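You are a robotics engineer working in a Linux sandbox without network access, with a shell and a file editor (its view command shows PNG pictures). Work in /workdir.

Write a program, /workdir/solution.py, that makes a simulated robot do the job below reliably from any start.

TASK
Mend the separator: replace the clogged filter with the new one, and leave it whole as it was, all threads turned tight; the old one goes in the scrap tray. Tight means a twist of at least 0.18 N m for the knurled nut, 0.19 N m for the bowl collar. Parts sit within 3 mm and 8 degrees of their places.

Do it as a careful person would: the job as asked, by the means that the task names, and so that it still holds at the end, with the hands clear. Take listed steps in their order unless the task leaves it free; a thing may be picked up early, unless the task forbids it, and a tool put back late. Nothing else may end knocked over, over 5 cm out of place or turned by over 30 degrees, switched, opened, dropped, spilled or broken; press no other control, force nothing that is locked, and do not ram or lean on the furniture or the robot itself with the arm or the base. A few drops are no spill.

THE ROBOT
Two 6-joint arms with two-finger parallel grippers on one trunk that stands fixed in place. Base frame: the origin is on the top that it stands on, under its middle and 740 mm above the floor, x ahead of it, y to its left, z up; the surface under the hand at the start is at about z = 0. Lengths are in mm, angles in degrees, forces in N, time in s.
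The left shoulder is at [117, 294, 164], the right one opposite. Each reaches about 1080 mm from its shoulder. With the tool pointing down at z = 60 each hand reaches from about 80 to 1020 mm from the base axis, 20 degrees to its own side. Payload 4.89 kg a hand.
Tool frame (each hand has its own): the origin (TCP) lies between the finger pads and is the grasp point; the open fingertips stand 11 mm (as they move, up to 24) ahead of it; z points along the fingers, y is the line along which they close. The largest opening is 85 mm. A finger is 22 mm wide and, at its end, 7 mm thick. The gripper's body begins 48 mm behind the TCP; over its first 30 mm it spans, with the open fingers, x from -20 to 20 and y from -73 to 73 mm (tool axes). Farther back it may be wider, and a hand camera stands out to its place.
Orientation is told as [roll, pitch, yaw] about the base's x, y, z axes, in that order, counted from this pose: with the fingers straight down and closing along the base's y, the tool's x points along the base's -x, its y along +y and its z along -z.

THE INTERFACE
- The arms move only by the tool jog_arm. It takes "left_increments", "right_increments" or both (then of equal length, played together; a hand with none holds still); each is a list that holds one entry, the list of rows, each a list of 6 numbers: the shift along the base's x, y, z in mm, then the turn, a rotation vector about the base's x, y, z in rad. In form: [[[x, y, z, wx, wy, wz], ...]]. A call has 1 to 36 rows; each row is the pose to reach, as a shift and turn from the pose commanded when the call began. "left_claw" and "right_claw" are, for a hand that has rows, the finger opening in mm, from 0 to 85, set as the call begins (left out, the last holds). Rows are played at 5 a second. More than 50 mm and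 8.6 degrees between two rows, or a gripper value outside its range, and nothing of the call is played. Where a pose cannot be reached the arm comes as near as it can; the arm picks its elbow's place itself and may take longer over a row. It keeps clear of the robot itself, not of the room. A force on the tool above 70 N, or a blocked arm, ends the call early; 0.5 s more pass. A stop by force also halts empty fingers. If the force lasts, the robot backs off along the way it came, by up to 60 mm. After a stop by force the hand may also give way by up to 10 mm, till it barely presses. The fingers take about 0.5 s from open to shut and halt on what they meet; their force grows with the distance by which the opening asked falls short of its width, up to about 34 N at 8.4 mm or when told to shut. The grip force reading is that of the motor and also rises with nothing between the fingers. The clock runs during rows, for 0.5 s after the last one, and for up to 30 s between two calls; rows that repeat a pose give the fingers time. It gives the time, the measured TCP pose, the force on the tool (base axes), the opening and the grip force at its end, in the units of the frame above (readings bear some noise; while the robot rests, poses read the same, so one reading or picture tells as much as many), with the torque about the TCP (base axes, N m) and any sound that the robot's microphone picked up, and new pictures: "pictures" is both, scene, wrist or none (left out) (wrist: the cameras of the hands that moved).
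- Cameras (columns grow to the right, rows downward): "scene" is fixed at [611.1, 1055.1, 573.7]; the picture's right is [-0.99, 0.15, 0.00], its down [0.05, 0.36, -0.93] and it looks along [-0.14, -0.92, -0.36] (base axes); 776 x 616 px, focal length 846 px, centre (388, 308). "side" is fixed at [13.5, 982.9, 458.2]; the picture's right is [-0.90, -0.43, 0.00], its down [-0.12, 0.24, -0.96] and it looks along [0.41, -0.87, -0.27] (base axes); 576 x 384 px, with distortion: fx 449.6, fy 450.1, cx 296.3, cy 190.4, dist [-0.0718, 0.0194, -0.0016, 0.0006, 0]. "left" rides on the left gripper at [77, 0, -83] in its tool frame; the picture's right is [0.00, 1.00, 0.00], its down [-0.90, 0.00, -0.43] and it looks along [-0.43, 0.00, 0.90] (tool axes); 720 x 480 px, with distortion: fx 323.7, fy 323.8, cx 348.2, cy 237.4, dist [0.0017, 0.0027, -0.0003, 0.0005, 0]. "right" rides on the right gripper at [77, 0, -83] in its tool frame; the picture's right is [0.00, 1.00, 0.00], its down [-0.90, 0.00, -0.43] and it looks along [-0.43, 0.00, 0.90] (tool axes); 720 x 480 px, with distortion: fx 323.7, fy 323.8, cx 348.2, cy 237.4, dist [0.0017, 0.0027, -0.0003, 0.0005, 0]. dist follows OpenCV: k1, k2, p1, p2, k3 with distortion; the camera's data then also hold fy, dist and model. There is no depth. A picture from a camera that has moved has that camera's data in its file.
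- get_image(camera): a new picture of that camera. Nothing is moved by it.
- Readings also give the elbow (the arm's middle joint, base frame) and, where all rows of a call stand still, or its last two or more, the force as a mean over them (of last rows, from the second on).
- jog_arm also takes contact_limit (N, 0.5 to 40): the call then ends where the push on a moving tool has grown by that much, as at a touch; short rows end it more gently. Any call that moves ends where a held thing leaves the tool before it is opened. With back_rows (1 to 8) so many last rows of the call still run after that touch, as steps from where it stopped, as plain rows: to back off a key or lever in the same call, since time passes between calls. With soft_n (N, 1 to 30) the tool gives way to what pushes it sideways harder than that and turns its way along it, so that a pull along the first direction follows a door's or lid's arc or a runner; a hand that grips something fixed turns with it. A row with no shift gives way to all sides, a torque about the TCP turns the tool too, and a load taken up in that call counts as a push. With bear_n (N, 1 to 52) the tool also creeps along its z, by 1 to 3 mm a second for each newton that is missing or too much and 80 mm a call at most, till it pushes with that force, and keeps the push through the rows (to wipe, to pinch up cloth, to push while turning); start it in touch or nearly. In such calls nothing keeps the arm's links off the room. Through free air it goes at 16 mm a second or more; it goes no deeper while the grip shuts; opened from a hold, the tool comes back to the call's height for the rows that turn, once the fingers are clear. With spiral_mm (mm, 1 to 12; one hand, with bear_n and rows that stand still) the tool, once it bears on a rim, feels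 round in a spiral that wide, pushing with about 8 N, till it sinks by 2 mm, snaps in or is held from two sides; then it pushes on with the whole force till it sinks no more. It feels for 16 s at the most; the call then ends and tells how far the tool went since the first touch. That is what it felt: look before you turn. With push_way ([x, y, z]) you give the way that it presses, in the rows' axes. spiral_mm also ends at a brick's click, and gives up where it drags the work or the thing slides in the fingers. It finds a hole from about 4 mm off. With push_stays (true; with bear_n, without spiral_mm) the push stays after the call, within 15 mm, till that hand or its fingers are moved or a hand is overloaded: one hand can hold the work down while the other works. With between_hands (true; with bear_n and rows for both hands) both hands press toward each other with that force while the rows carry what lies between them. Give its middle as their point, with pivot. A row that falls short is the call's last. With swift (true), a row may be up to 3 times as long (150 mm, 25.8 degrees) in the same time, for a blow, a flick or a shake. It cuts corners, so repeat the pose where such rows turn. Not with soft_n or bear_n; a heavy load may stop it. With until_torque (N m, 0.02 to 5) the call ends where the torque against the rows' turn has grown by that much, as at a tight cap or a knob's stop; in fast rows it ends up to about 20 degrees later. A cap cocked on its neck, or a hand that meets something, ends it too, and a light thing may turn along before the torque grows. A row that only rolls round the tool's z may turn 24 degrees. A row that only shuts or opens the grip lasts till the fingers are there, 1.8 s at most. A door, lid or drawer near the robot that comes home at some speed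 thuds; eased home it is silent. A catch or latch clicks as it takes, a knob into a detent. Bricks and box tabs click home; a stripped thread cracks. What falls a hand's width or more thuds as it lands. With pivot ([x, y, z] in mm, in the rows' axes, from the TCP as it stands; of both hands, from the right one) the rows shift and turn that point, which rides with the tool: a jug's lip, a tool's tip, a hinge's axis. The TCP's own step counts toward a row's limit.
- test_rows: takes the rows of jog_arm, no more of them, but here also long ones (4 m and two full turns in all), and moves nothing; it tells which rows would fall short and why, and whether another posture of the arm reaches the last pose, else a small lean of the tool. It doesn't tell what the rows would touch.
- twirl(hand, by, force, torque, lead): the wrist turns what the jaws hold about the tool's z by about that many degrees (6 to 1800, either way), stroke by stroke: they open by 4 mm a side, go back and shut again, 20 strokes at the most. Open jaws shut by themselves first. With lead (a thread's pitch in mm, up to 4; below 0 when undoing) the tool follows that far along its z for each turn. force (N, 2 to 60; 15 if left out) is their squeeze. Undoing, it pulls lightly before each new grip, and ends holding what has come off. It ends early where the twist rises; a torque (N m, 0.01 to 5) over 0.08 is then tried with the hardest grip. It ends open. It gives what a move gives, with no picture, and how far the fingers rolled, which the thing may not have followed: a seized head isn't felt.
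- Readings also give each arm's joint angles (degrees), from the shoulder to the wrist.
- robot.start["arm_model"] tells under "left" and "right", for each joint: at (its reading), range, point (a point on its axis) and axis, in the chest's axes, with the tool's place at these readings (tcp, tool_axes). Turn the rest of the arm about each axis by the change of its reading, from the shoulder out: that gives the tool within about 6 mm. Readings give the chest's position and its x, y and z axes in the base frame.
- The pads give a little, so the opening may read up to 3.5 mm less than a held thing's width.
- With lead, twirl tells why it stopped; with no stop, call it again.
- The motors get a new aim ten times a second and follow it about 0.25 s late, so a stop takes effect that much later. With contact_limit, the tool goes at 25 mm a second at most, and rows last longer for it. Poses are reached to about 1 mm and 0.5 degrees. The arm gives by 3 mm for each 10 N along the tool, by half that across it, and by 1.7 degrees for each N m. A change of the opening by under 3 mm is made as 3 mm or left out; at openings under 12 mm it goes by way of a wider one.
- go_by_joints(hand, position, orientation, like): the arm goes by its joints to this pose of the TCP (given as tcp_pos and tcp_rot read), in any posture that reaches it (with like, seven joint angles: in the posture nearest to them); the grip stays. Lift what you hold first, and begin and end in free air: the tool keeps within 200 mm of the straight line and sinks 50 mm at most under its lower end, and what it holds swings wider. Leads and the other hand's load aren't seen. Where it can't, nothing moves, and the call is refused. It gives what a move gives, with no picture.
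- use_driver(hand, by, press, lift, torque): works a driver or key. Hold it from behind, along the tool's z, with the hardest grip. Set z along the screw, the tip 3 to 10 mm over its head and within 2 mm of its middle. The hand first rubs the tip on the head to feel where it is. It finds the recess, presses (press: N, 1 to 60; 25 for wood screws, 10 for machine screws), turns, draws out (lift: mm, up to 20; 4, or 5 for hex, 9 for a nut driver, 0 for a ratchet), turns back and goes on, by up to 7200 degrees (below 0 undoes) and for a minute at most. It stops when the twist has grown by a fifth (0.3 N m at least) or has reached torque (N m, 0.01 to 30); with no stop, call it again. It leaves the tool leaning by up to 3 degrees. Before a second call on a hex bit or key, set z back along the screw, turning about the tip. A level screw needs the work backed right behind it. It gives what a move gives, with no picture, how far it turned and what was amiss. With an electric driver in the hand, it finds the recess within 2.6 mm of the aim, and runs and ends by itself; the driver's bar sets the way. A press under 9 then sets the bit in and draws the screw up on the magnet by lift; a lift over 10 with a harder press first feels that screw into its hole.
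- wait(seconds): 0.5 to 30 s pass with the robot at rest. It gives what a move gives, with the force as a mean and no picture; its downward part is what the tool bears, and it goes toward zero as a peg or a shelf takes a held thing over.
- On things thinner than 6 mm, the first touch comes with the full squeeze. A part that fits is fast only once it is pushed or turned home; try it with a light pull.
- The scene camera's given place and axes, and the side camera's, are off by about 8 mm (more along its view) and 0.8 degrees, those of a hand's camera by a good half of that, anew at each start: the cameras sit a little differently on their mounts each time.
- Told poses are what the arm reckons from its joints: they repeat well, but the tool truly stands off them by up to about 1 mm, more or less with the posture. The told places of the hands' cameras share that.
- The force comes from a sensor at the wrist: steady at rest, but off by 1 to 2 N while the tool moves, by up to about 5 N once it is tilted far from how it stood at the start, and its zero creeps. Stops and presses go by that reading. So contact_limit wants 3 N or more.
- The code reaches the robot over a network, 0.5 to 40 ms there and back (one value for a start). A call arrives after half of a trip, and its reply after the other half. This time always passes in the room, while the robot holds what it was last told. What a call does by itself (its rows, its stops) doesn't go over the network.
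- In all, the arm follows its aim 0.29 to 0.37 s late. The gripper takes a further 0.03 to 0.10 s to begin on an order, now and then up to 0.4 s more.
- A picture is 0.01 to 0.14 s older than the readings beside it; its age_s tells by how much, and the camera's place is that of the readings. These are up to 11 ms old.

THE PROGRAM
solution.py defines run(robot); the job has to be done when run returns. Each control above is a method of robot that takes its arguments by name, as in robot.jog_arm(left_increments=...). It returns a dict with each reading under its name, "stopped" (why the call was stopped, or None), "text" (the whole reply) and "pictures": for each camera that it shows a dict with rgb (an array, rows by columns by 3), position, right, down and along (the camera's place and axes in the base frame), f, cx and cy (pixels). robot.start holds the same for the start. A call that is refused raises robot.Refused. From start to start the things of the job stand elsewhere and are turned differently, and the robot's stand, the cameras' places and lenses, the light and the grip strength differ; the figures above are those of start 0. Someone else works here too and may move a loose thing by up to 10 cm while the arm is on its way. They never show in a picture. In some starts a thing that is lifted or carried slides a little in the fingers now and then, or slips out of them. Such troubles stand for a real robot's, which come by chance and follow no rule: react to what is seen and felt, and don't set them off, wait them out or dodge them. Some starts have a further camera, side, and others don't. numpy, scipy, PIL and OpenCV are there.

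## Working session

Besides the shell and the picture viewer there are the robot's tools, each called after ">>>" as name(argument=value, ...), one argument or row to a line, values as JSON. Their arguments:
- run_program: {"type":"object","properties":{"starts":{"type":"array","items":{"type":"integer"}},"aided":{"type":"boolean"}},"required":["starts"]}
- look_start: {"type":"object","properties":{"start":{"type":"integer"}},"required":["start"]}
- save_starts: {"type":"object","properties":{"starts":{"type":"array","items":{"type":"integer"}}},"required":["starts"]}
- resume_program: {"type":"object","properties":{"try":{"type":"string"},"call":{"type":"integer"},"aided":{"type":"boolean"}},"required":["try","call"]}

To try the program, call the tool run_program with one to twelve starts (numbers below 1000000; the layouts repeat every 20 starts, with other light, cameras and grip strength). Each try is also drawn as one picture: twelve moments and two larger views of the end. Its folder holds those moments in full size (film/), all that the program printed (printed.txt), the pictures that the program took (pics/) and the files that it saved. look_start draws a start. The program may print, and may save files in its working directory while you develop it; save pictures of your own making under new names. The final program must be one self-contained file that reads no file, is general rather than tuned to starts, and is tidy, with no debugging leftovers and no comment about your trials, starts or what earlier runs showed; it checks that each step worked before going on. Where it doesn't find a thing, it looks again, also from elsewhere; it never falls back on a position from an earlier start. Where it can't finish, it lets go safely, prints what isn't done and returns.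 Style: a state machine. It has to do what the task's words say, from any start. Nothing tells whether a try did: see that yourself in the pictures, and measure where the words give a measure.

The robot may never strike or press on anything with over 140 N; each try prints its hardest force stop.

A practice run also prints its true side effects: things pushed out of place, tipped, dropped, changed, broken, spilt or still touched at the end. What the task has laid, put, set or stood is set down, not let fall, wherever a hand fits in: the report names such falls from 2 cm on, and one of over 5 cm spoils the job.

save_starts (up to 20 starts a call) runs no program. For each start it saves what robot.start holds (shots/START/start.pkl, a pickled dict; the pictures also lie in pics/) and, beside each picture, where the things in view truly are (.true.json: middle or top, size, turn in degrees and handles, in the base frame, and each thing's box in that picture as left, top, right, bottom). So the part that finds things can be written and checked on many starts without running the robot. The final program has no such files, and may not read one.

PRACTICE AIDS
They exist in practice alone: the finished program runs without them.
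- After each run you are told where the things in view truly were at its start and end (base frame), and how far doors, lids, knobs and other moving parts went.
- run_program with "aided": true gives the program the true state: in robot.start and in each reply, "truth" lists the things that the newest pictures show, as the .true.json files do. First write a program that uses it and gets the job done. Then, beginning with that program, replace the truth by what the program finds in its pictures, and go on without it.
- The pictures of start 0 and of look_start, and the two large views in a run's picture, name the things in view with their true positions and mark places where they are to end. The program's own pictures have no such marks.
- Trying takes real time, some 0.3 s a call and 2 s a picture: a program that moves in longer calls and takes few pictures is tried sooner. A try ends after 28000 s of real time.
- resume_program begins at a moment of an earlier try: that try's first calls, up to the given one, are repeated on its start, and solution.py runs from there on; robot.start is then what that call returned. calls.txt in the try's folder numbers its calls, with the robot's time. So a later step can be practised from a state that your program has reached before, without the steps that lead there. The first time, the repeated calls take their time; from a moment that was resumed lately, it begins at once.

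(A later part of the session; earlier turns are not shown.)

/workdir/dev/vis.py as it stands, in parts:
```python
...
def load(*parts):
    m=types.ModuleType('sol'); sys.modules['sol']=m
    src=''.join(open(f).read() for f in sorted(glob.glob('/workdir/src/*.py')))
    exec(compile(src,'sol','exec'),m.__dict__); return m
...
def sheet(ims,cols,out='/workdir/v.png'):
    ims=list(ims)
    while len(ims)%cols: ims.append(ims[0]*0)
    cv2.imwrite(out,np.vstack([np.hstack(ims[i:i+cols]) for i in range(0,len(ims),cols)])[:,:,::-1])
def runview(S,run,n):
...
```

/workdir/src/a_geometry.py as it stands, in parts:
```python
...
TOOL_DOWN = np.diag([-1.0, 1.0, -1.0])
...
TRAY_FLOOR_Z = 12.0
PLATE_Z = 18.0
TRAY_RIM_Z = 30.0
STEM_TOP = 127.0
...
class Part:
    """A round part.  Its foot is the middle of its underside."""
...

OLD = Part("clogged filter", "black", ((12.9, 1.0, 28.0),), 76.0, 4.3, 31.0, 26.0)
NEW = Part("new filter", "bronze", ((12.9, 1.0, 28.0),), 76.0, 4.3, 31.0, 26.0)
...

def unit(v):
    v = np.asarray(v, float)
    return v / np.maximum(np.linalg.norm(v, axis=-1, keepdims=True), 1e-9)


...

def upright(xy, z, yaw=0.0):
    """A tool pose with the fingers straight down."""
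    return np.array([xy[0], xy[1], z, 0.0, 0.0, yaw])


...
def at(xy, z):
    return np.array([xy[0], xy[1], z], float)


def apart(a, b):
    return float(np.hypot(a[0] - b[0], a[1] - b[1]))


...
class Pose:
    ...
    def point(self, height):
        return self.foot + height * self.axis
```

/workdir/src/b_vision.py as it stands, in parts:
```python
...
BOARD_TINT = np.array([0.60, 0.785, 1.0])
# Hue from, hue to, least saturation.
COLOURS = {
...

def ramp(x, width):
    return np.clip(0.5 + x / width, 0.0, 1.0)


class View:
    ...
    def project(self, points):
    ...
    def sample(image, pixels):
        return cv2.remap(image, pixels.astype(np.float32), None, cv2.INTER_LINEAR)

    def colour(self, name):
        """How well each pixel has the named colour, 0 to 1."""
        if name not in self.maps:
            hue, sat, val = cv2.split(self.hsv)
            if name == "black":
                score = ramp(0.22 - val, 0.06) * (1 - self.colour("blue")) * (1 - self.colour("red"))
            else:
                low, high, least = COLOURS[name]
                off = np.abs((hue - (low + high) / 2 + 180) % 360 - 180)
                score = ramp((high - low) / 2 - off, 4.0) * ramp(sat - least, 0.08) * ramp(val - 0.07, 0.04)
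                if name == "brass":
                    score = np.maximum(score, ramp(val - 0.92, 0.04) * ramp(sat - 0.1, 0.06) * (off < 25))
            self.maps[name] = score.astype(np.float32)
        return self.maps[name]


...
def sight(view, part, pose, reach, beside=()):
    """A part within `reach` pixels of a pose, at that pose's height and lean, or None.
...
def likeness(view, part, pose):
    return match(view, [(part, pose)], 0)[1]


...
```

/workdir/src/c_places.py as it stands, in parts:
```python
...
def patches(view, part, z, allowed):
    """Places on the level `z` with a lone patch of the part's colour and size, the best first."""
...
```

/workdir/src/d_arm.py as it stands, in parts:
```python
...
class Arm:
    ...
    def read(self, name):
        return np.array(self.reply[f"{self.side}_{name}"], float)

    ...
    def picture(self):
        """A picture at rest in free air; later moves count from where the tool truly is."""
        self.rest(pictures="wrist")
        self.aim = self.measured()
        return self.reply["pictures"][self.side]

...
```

```bash
cd /workdir && for s in 3 8 10 12; do echo "--- $s"; cat runs/016_start$s/printed.txt | tail -3; tail -9 runs/016_start$s/log.txt | cut -c1-200; done; grep -n -A6 -B3 "left the" runs/016_start*/log.txt | cut -c1-210 | head -50
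```

```text
--- 3
Not done: remove_nut, remove_baffle, scrap_filter, fit_filter, fit_baffle, fit_nut, fit_bowl, tighten_collar, inspect (Trouble('the right arm was stopped: stopped in row 30 (right hand): the force on the tool passed its limit at 84 N (the readings are from after the stop); the commanded pose is now the measured one'))
272/17    T separator head ([389.0, 145.0, 85.0], 0) yaw -91.0 tcp [389.0, 145.2, 162.5]
272/17    check_grip (view) -> None P([ 0.7 -0.2 24.4] t179.7 ax[-0.3  0. ] s0.72)
273/17    free_spot (knurled nut) -> ([288. 144.] 0.00) 
274/17    ! 489.1 stopped in row 30 the force on the tool passed its limit at 84 N (the readings are from after the stop); the commanded pose is now the measured one [] [290.3, 143.9, 137.2] [0.3, -0.
276/18    T vane ring ([288.0, 144.0, 171.0], 0) yaw 77.0 tcp [290.0, 143.8, 236.7]
276/18    T baffle disc ([288.0, 144.0, 208.0], 0) yaw 82.0 tcp [290.0, 143.8, 236.7]
276/18    T knurled nut ([288.0, 144.0, 226.0], 0) yaw 75.0 tcp [290.0, 143.8, 236.7]
276/18    T clogged filter ([288.0, 144.0, 189.0], 0) yaw 77.0 tcp [290.0, 143.8, 236.7]
276/18    T separator head ([288.0, 144.0, 167.0], 0) yaw 78.0 tcp [290.0, 143.8, 236.7]
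--- 8
Not done: scrap_filter, fit_filter, fit_baffle, fit_nut, fit_bowl, tighten_collar, inspect (Trouble('the clogged filter is not to be found'))
316/32    examine (clogged filter [ 544. -248.]) -> None 
319/33    examine (clogged filter [544.  54.]) -> None 
322/34    examine (clogged filter [ 544. -206.]) -> None 
327/36    examine (clogged filter [494. 294.]) -> None 
331/36    examine (clogged filter [180. 292.]) -> None 
334/37    examine (clogged filter [510. 326.]) -> None 
340/39    examine (clogged filter [ 186. -216.]) -> None 
343/40    examine (clogged filter [ 500. -214.]) -> None 
346/41    examine (clogged filter [ 528. -270.]) -> None 
--- 10
Not done: fit_baffle, fit_nut, fit_bowl, tighten_collar, inspect (Trouble('the baffle disc is not to be found'))
327/32    T new filter ([389.0, 95.0, 90.0], 0) yaw -73.0 tcp [388.5, 95.1, 163.7]
327/32    centre_on_hub () -> view [389.3  94.7]
327/32    on_stem (view new filter) -> P([389.3  94.6  74.3] t0.0 ax[0. 0.] s0.85) 
327/32 == fit_baffle 604.5
333/34    examine (baffle disc [488.  88.]) -> None 
345/39    examine (baffle disc [480.  84.]) -> None 
351/40    examine (baffle disc [138. 542.]) -> None 
355/40    examine (baffle disc [140. 500.]) -> None 
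359/40    examine (baffle disc [150. 420.]) -> None 
--- 12
Not done: fit_nut, fit_bowl, tighten_collar, inspect (Trouble('the hand has no room at the knurled nut'))
364/42    T knurled nut ([488.0, -8.0, 34.0], 0) yaw -170.0 tcp [487.8, -8.0, 53.0]
364/42    check_grip (view) -> None P([-0.3 -0.1 25.2] t179.9 ax[-0.1 -0. ] s0.81)
365/42    ! 639.1 stopped in row 11 the held thing left the tool; the commanded pose is now the measured one ['heard: thud'] [409.2, -4.9, 166.9] [-0.4, -0.2, 0.5] 0.0
370/43    T knurled nut ([438.0, -4.0, 28.0], 0) yaw -156.0 tcp [389.4, -5.3, 190.0]
370/43    on_stem (view knurled nut) -> None 
370/43    account_for (knurled nut) -> None 
370/43 == fit_nut 645.4
376/45    examine (knurled nut [409.2  -4.9]) -> None 
384/48    examine (knurled nut [452.   0.]) -> P([438.7  -4.6  21.9] t0.8 ax[-0.8  0.1] s0.94) 
runs/016_start12/log.txt-108-362/41    close_on (knurled nut P([488.2  -7.8   8. ] t0.0 ax[0. 0.] s0.98)) -> True w26.8 P([-0.  -0.  24.9] t179.9 ax[0.1 0. ] s0.00)
runs/016_start12/log.txt-109-364/42    T knurled nut ([488.0, -8.0, 34.0], 0) yaw -170.0 tcp [487.8, -8.0, 53.0]
runs/016_start12/log.txt-110-364/42    check_grip (view) -> None P([-0.3 -0.1 25.2] t179.9 ax[-0.1 -0. ] s0.81)
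runs/016_start12/log.txt:111:365/42    ! 639.1 stopped in row 11 the held thing left the tool; the commanded pose is now the measured one ['heard: thud'] [409.2, -4.9, 166.9] [-0.4, -0.2, 0.5] 0.0
runs/016_start12/log.txt-112-370/43    T knurled nut ([438.0, -4.0, 28.0], 0) yaw -156.0 tcp [389.4, -5.3, 190.0]
runs/016_start12/log.txt-113-370/43    on_stem (view knurled nut) -> None 
runs/016_start12/log.txt-114-370/43    account_for (knurled nut) -> None 
runs/016_start12/log.txt-115-370/43 == fit_nut 645.4
runs/016_start12/log.txt-116-376/45    examine (knurled nut [409.2  -4.9]) -> None 
runs/016_start12/log.txt-117-384/48    examine (knurled nut [452.   0.]) -> P([438.7  -4.6  21.9] t0.8 ax[-0.8  0.1] s0.94) 
--
runs/016_start2/log.txt-17-144/10    T bowl collar ([340.0, 95.0, 68.0], 0) yaw -75.0 tcp [340.0, 95.6, 190.1]
runs/016_start2/log.txt-18-144/10    centre_on_hub () -> view [339.3  95.4]
runs/016_start2/log.txt-19-147/10    close_on (bowl P([339.3  95.4  62. ] t0.0 ax[0. 0.] s0.00)) -> True w42.0 P([ 0.7  0.  56.8] t179.9 ax[-0.1 -0. ] s0.00)
runs/016_start2/log.txt:20:149/10    ! 260.8 stopped in row 5 the held thing left the tool; the commanded pose is now the measured one [] [339.7, 95.0, 201.4] [-0.2, -0.5, 0.1] 0.0
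runs/016_start2/log.txt-21-154/11    on_stem (view bowl) -> P([339.3  95.1  61.7] t0.0 ax[0. 0.] s0.82) 
runs/016_start2/log.txt-22-154/11    account_for (bowl) -> None 
runs/016_start2/log.txt-23-154/11 == remove_bowl 267.4
runs/016_start2/log.txt-24-156/12    centre_on_hub () -> view [339.2  95. ]
runs/016_start2/log.txt-25-159/12    close_on (bowl P([339.2  95.   62. ] t0.0 ax[0. 0.] s0.00)) -> True w42.0 P([ 0.3 -0.  56.5] t180.0 ax[0. 0.] s0.00)
runs/016_start2/log.txt-26-162/13    T vane ring ([338.0, 93.0, 72.0], 0) yaw -90.0 tcp [339.1, 95.0, 205.6]
--
runs/016_start8/log.txt-65-281/23    T baffle disc ([279.0, 96.0, 13.0], 0) yaw -81.0 tcp [389.8, 95.3, 163.8]
runs/016_start8/log.txt-66-281/23    centre_on_hub () -> view [389.7  95.4]
runs/016_start8/log.txt-67-284/23    close_on (clogged filter P([389.7  95.4  76. ] t0.0 ax[0. 0.] s0.00)) -> True w26.0 P([ 0.1 -0.  31.9] t179.9 ax[0.1 0. ] s0.00)
runs/016_start8/log.txt:68:286/23    ! 512.1 stopped in row 4 the held thing left the tool; the commanded pose is now the measured one [] [389.9, 95.7, 171.4] [-0.7, 0.6, 0.5] 0.0
runs/016_start8/log.txt-69-291/24    on_stem (view clogged filter) -> None 
runs/016_start8/log.txt-70-291/24    account_for (clogged filter) -> None 
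runs/016_start8/log.txt-71-291/24 == scrap_filter 518.6
runs/016_start8/log.txt-72-297/26    examine (clogged filter [389.9  95.7]) -> None 
runs/016_start8/log.txt-73-303/27    examine (clogged filter [138. 418.]) -> None 
runs/016_start8/log.txt-74-306/28    examine (clogged filter [534. 196.]) -> None 
```

View /workdir/runs/016_start12/film.png

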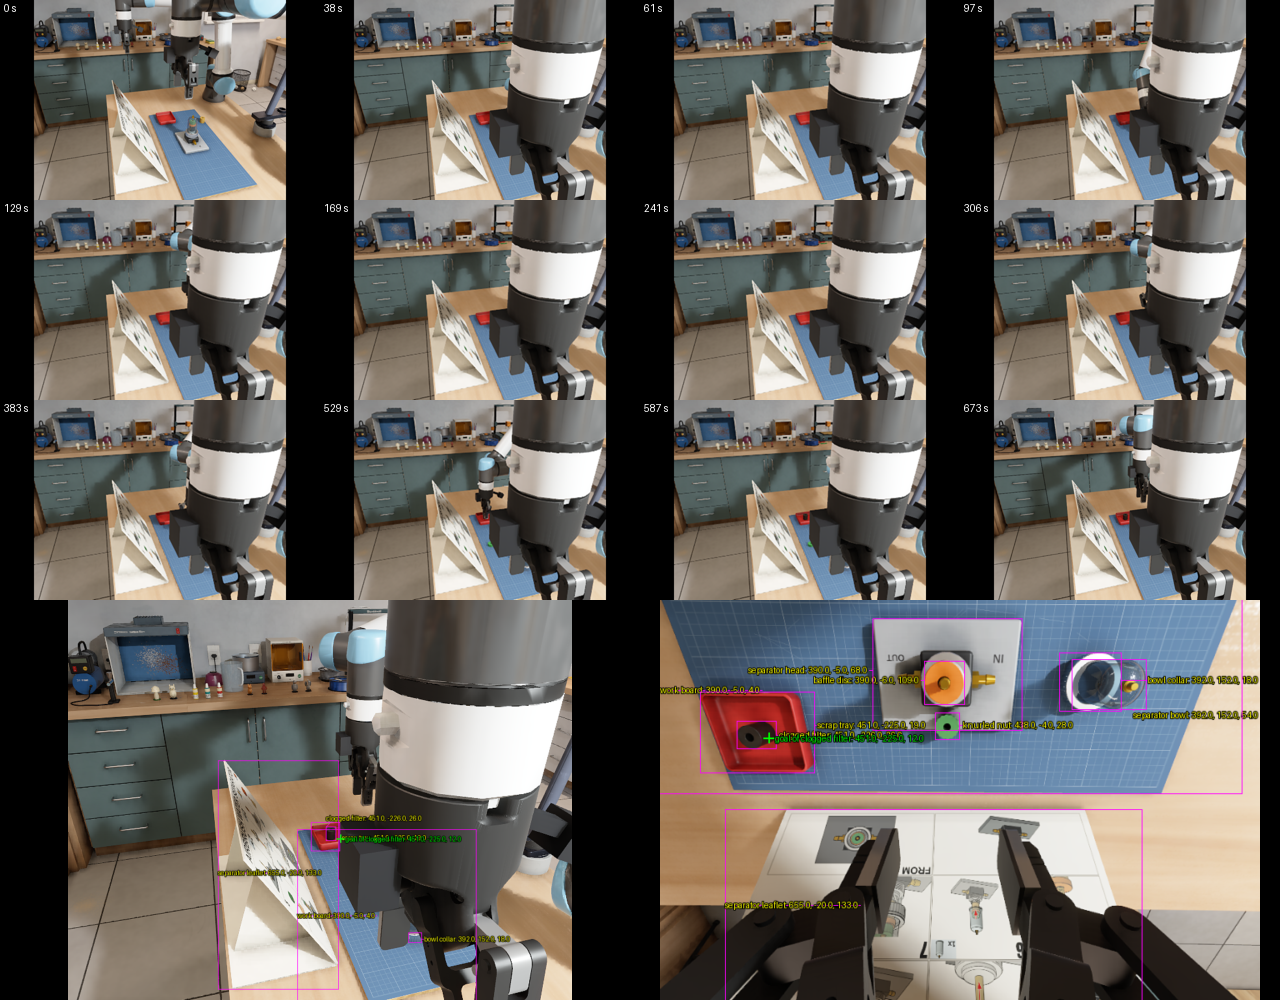

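```bash
cd /workdir && cat dev/kin.py | head -30; for s in 4 7 11; do grep -h -A12 "== fit_nut" runs/016_start$s/log.txt >/dev/null; sed -n '/== fit_nut/,/== fit_bowl/p' runs/016_start$s/log.txt | grep -v " T " | tail -7 | cut -c1-230; echo; done
cd dev && cat > t4.py <<'E'
from vis import *
S=load()
ims=[]
for run,n,c,h in [('016_start1',11,(348,330),130),('016_start1',12,(348,330),130),('016_start1',13,None,0),('016_start1',35,(348,280),70),('016_start1',43,(348,280),70),('016_start1',29,(348,280),70),('016_start1',48,(348,250),120),('016_start12',48,(348,250),120),('016_start1',46,(348,300),90)]:
    v=runview(S,run,n)
    if c is None: c=(348,250);h=120
    k=400/(2*h); M=np.float32([[k,0,200-k*c[0]],[0,k,200-k*c[1]]])
    ims.append(cv2.warpAffine(v.picture['rgb'],M,(400,400),flags=cv2.INTER_CUBIC))
sheet(ims,3)
E
python3 t4.py
```

```text
import numpy as np, pickle
from scipy.spatial.transform import Rotation as Rot
from scipy.optimize import least_squares
st=pickle.load(open('/workdir/shots/0/start.pkl','rb'))
R0=np.diag([-1.,1.,-1.])
def rot(rpy): return Rot.from_euler('xyz',rpy,degrees=True).as_matrix()@R0
J=[0,1,3,4,5,6]
def fk(h,q):
    m=st['arm_model'][h]; R=np.eye(3); t=np.array([0,0,164.]); pts=[]
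    for j,qq in zip(J,q):
        a=np.array(m['axis'][j]); p=np.array(m['point'][j])
        pts.append(R@p+t)
        r=Rot.from_rotvec(a*np.radians(qq-m['at'][j])).as_matrix()
        t=t+R@(p-r@p); R=R@r
    return R@np.array(m['tcp'])+t, R@np.array(m['tool_axes']).T, np.array(pts)
def ik(h,p,R,q0):
    def f(q):
        a,b,_=fk(h,q); return np.r_[a-p,200*Rot.from_matrix(b@R.T).as_rotvec()]
    s=least_squares(f,q0); return s.x,s.cost
if __name__=='__main__':
  for h in ['right']:
    for c in [(290,-5),(290,145),(390,-5),(390,145)]:
        print(h,c)
        q0,_=ik(h,np.array([*c,70.]),rot([0,-45,60]),[st['arm_model'][h]['at'][j] for j in J])
        for psis in (range(60,-61,-30),range(90,181,30)):
          q=q0
          for psi in psis:
            q,cost=ik(h,np.array([*c,70.]),rot([0,-45,psi]),q)
            print('  ',psi,q.round(),round(cost,2),fk(h,q)[2][2:].round().astype(int).tolist())
381/45    centre_on_hub () -> view [344.5  94.4]
381/45    on_stem (view knurled nut) -> None 
389/45    ! 680.7 stopped in row 5 the torque grew by the amount asked; the commanded pose is now the measured one [] [342.2, 90.5, 144.4] [-0.3, -1.6, -0.3] 26.8
952/45    screw_down (knurled nut 2140.00) -> -48.00 n538 6:0.05 2:0.06 -2:0.05 -6:0.06 -10:0.05 -14:0.08 -18:0.09 -20:0.12 -24:0.18 -28:0.15 -32:0.11 -36:0.13 -40:0.24 -44:0.26 -48:0.33 9999:0.32
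956/46    centre_on_hub () -> view [344.8  94. ]
956/46    on_stem (view knurled nut) -> P([344.7  94.1 112.8] t0.0 ax[0. 0.] s0.97) 
956/46 == fit_bowl 1436.8

416/48    centre_on_hub () -> view [294.6  43.8]
416/48    on_stem (view knurled nut) -> P([294.4  44.3 113.1] t0.0 ax[0. 0.] s0.47) 
424/48    ! 767.3 stopped in row 6 the torque grew by the amount asked; the commanded pose is now the measured one [] [291.4, 40.7, 144.1] [-2.3, -1.2, -0.6] 26.8
991/48    screw_down (knurled nut 2140.00) -> -76.00 n542 -20:0.02 -24:0.02 -28:0.01 -32:0.01 -36:0.03 -40:0.03 -44:0.02 -48:0.04 -52:0.04 -56:0.04 -60:0.08 -64:0.15 -68:0.18 -72:0.25 -76:0.36 9999:0.38
995/49    centre_on_hub () -> view [295.1  43.4]
995/49    on_stem (view knurled nut) -> P([295.1  43.4 112.9] t0.0 ax[0. 0.] s0.96) 
995/49 == fit_bowl 1572.1

368/44    centre_on_hub () -> view [394.3  -5.3]
368/44    on_stem (view knurled nut) -> P([394.2  -6.  113.9] t0.0 ax[0. 0.] s0.48) 
376/44    ! 638.1 stopped in row 5 the torque grew by the amount asked; the commanded pose is now the measured one [] [391.1, -8.4, 144.5] [-2.7, -1.4, 0.3] 26.9
933/44    screw_down (knurled nut 2140.00) -> -24.00 n532 30:-0.01 26:0.01 22:0.01 18:0.01 14:0.00 10:0.01 6:0.03 2:0.03 -2:0.03 -6:0.05 -10:0.10 -14:0.17 -18:0.16 -20:0.22 -24:0.30 9999:0.31
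937/45    centre_on_hub () -> view [395.1  -4.9]
937/45    on_stem (view knurled nut) -> P([395.   -4.8 112.7] t0.0 ax[0. 0.] s0.95) 
937/45 == fit_bowl 1356.7
```

View /workdir/v.png

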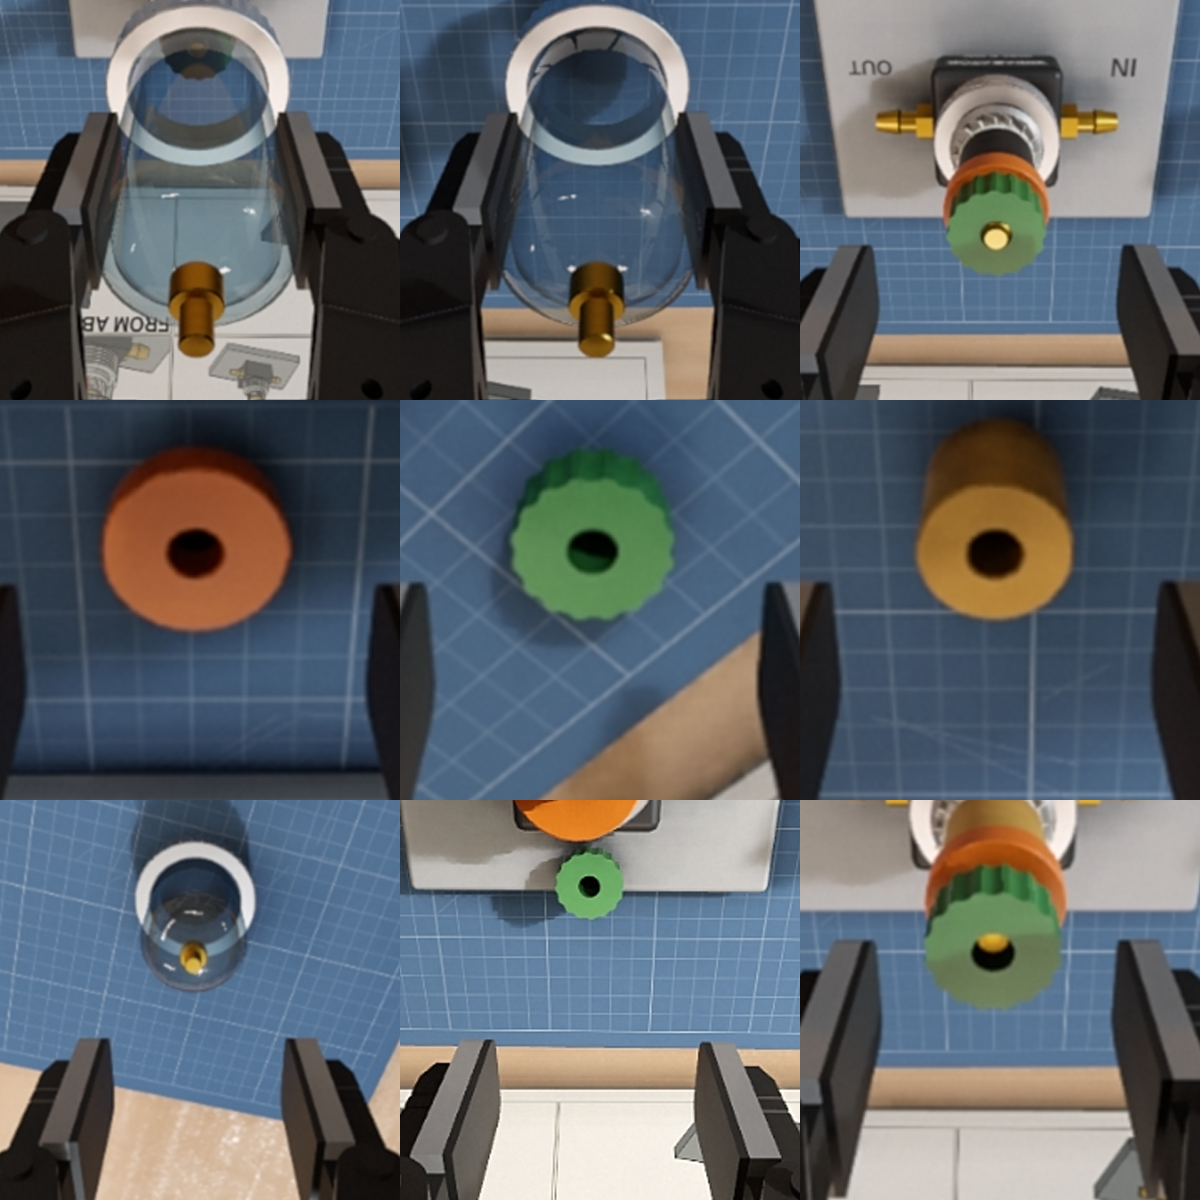

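```bash
cd /workdir/dev && cat > t5.py <<'E'
from vis import *
S=load()
np.set_printoptions(precision=2,suppress=True,linewidth=170)
sm=pickle.load(open('/workdir/data/samples.pkl','rb'))
for r,n,name,kind,f in sm:
    if name=='clogged filter' and kind=='stem':
        v=runview(S,r,n)
        a=np.linspace(0,6.28,24)[:,None]; ring=np.c_[np.cos(a),np.sin(a),0*a]
        top=np.median(v.sample(v.hsv,v.project(f+[0,0,28]+9*ring)[None])[0],0)
        side=np.median(v.sample(v.hsv,v.project(f+[-13,0,0]+np.linspace(8,22,5)[:,None]*[0,0,1])[None])[0],0)
        blk=np.median(v.sample(v.hsv,v.project(np.array([[f[0]-24,f[1]+s,50] for s in (-23,-22,22,23)]))[None])[0],0)
        fin=np.median(v.hsv[420:470,150:200].reshape(-1,3),0)
        print(r,top,side,'block',blk,'finger',fin)
E
python3 t5.py; python3 - <<'E'
import pickle,numpy as np
st=pickle.load(open('/workdir/shots/0/start.pkl','rb'))
m=st['arm_model']['right']
print(np.round(m['point'],0).tolist(), np.round(m['axis'],2).tolist(), m['tcp'], m['range'])
E
```

```text
016_start1 [26.96  0.33  0.23] [19.39  0.22  0.14] block [128.02   0.07   0.25] finger [23.4   0.23  0.1 ]
016_start10 [29.69  0.3   0.34] [27.67  0.13  0.22] block [110.88   0.07   0.39] finger [27.44  0.27  0.12]
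016_start11 [30.04  0.33  0.31] [22.76  0.24  0.23] block [23.31  0.09  0.31] finger [24.91  0.5   0.12]
016_start12 [27.63  0.31  0.3 ] [21.16  0.17  0.22] block [134.75   0.04   0.32] finger [24.22  0.43  0.11]
016_start2 [24.5   0.28  0.25] [10.8   0.1   0.14] block [179.17   0.07   0.27] finger [14.86  0.17  0.1 ]
016_start4 [27.75  0.34  0.24] [30.62  0.15  0.31] block [93.24  0.06  0.29] finger [23.69  0.26  0.11]
016_start5 [27.91  0.32  0.3 ] [24.82  0.19  0.2 ] block [49.76  0.06  0.3 ] finger [28.97  0.3   0.09]
016_start6 [26.59  0.36  0.29] [21.02  0.19  0.17] block [130.84   0.07   0.29] finger [24.09  0.45  0.05]
016_start7 [27.09  0.35  0.18] [21.04  0.37  0.06] block [24.36  0.14  0.13] finger [24.02  0.24  0.22]
016_start8 [26.57  0.32  0.24] [15.41  0.15  0.14] block [117.67   0.06   0.29] finger [23.43  0.22  0.09]
016_start9 [25.42  0.26  0.27] [16.71  0.18  0.18] block [157.68   0.05   0.3 ] finger [20.61  0.18  0.11]
[[60.0, -420.0, 0.0], [-27.0, -313.0, 0.0], [-27.0, -313.0, 0.0], [86.0, -390.0, 423.0], [391.0, -143.0, 434.0], [312.0, -44.0, 434.0], [389.0, 19.0, 334.0]] [[0.0, 0.0, 1.0], [-0.63, 0.78, 0.0], [0.0, 0.0, 0.0], [-0.63, 0.78, 0.0], [0.63, -0.78, 0.0], [-0.78, -0.63, -0.0], [-0.0, 0.0, -1.0]] [388.9, 19.0, 192.2] [[-170.0, 170.0], [-95.0, 112.0], [0.0, 0.0], [2.0, 164.0], [-66.0, 273.0], [-170.0, 170.0], [-175.0, 175.0]]
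```

View /workdir/start0/pics/000_side.png

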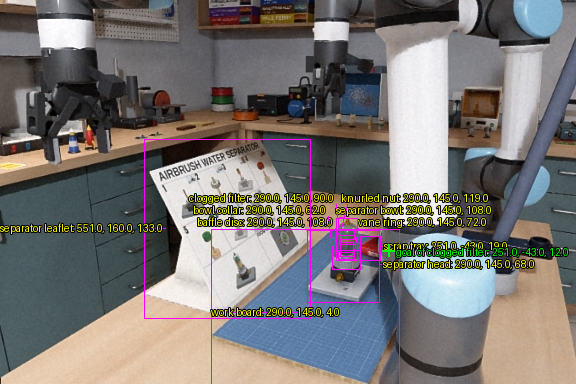

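```bash
cd /workdir && cp -r src src_016 && python3 - <<'E'
import re
p='src/a_geometry.py'; s=open(p).read()
s=s.replace('PLATE_Z = 18.0','PLATE_Z = 22.0')
a=s.index('OLD = Part('); b=s.index('def unit(v)')
s=s[:a]+'''OLD = Part("clogged filter", "soot", ((12.8, 1.0, 28.0),), 76.0, 4.3, 31.0, 26.0)
NEW = Part("new filter", "bronze", ((12.8, 1.0, 28.0),), 76.0, 4.3, 31.0, 26.0)
BAFFLE = Part("baffle disc", "orange", ((15.2, 1.0, 9.0),), 104.0, 4.4, 25.0, 30.5)
NUT = Part("knurled nut", "green", ((13.1, 0.7, 12.3),), 113.0, 4.2, 25.0, 26.6)
# The bowl is clear.  What the camera sees of it is the brass drain, and the collar that goes with it.
BOWL = Part("bowl", "brass", ((4.9, 78.5, 84.0), (2.9, 84.0, 91.0)), 62.5, 0.0, 56.0, 42.0)
HUNG_BOWL = Part("bowl", "brass", ((28.2, -10.0, 8.5), *BOWL.tiers), hole=21.8)
STOOD_BOWL = Part("bowl", "brass", ((28.2, 0.0, 18.5), *BOWL.tiers), hole=21.8)
BOWL_BODY = ((28.5, 0.0, 19.0), (21.5, 19.0, 48.0), (21.5, 48.0, 78.5), (5.0, 78.5, 91.0))
STEM = Part("stem", "brass", ((3.8, 119.0, 125.4), (3.05, 125.4, STEM_TOP)))
BARE_STEM = Part("stem", "brass", ((3.8, 80.0, 125.4),))


'''+s[b:]
s=s.replace('''def upright(xy''','''def tool_angles(axes):
    """[roll, pitch, yaw] for the tool's axes, with the yaw in the wrist's range."""
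    angles = Rotation.from_matrix(axes @ TOOL_DOWN).as_euler("xyz", degrees=True)
    return np.r_[angles[:2], (angles[2] + 135) % 360 - 135]


def upright(xy''')
s=s.replace('''        return self.foot + height * self.axis
''','''        return self.foot + height * self.axis

    def flipped(self, part):
        """The same place for a part that is alike at both ends."""
        return Pose(self.point(part.height), -self.axis, self.support)

    def base(self, part):
        """The point under a part's middle, level with its lowest edge."""
        lowest = min(self.foot[2], self.point(part.height)[2]) - part.width / 2 * np.sin(np.radians(self.tilt))
        return at(self.point(part.height / 2), lowest)
''')
open(p,'w').write(s)

p='src/b_vision.py'; s=open(p).read()
a=s.index('# Hue from, hue to'); b=s.index('def ramp(')
s=s[:a]+'''# Hue from, hue to, and the saturations between which a pixel comes to count.
COLOURS = {
    "blue": (185.0, 240.0, 0.12, 0.20),
    "red": (-25.0, 13.0, 0.41, 0.49),
    "orange": (10.0, 32.0, 0.36, 0.58),
    "bronze": (27.0, 50.0, 0.45, 0.65),
    "brass": (28.0, 65.0, 0.24, 0.32),
    "green": (63.0, 172.0, 0.14, 0.24),
    "brown": (5.0, 45.0, 0.08, 0.20),
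}


'''+s[b:]
a=s.index('            if name == "black":'); b=s.index('                if name == "brass":')
s=s[:a]+'''            if name == "soot":
                score = ramp(0.40 - val, 0.12) * (0.4 + 0.6 * self.colour("brown"))
                score = score * (1 - self.colour("blue")) * (1 - self.colour("red")) * ramp(0.6 - sat, 0.15)
            else:
                low, high, pale, full = COLOURS[name]
                off = np.abs((hue - (low + high) / 2 + 180) % 360 - 180)
                score = ramp((high - low) / 2 - off, 4.0) * ramp(sat - (pale + full) / 2, full - pale)
                score = score * ramp(val - 0.07, 0.04)
'''+s[b:]
open(p,'w').write(s)
E
cd dev && cat > t6.py <<'E'
# colour likeness + sight on all logged samples
from vis import *
import collections
S=load(); P={p.name:p for p in (S.OLD,S.NEW,S.BAFFLE,S.NUT,S.BOWL)}
np.set_printoptions(precision=2,suppress=True,linewidth=170)
sm=pickle.load(open('/workdir/data/samples.pkl','rb'))
st=collections.defaultdict(list)
for r,n,name,kind,f in sm:
    if kind=='hand': continue
    v=runview(S,r,n); p=P[name]; pose=S.Pose(f,S.UP)
    got=S.sight(v,p,pose,12)
    lv=f[2]+(p.middle+p.height)/2
    pt=S.patches(v,p,lv,np.linalg.norm(S.PLAN-f[:2],axis=-1)<45)
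    st[name,kind].append([S.likeness(v,p,got or pose),got.support if got else 0,S.apart(got.foot,f) if got else 9,S.apart(pt[0],f) if pt else 99])
for k,a in sorted(st.items()):
    a=np.array(a); print(k,len(a),'like',np.percentile(a[:,0],[0,50]),'sup',np.percentile(a[:,1],[0,50]),'off',np.percentile(a[:,2],[50,100]),'patch',np.percentile(a[:,3],[50,100]))
E
python3 t6.py
```

```text
('baffle disc', 'close') 9 like [0.73 0.9 ] sup [0.9  0.96] off [0.09 0.23] patch [0.67 1.87]
('baffle disc', 'far') 9 like [0.79 0.9 ] sup [0.74 0.87] off [0.34 0.85] patch [0.7  2.22]
('baffle disc', 'far2') 9 like [0.83 0.93] sup [0.73 0.88] off [0.58 1.03] patch [0.7  2.31]
('baffle disc', 'stem') 11 like [0.71 0.76] sup [0.85 0.9 ] off [0.38 0.69] patch [3.57 5.21]
('bowl', 'close') 8 like [0.75 0.87] sup [0.86 0.93] off [0.03 0.06] patch [2.61 4.  ]
('bowl', 'far') 8 like [0.83 0.88] sup [0.74 0.83] off [0.2  0.31] patch [2.46 2.82]
('bowl', 'far2') 8 like [0.82 0.86] sup [0.74 0.82] off [0.24 0.64] patch [2.16 3.28]
('bowl', 'stem') 13 like [0.61 0.84] sup [0.86 0.94] off [0.04 0.05] patch [3.8  5.69]
('clogged filter', 'stem') 11 like [0.59 0.66] sup [0.72 0.81] off [0.26 5.25] patch [4.1  8.01]
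('knurled nut', 'close') 9 like [0.8  0.88] sup [0.91 0.97] off [0.06 0.1 ] patch [0.41 1.51]
('knurled nut', 'far') 9 like [0.87 0.89] sup [0.7  0.93] off [0.3  0.43] patch [0.41 1.12]
('knurled nut', 'far2') 9 like [0.9  0.94] sup [0.82 0.95] off [0.59 0.89] patch [0.41 1.12]
('new filter', 'close') 9 like [0.67 0.82] sup [0.96 0.99] off [0.05 0.07] patch [1.17 4.7 ]
('new filter', 'far') 9 like [0.54 0.77] sup [0.96 0.99] off [0.23 0.42] patch [0.94 2.7 ]
('new filter', 'far2') 9 like [0.39 0.81] sup [0.97 0.99] off [0.52 0.94] patch [1.51 4.9 ]
```

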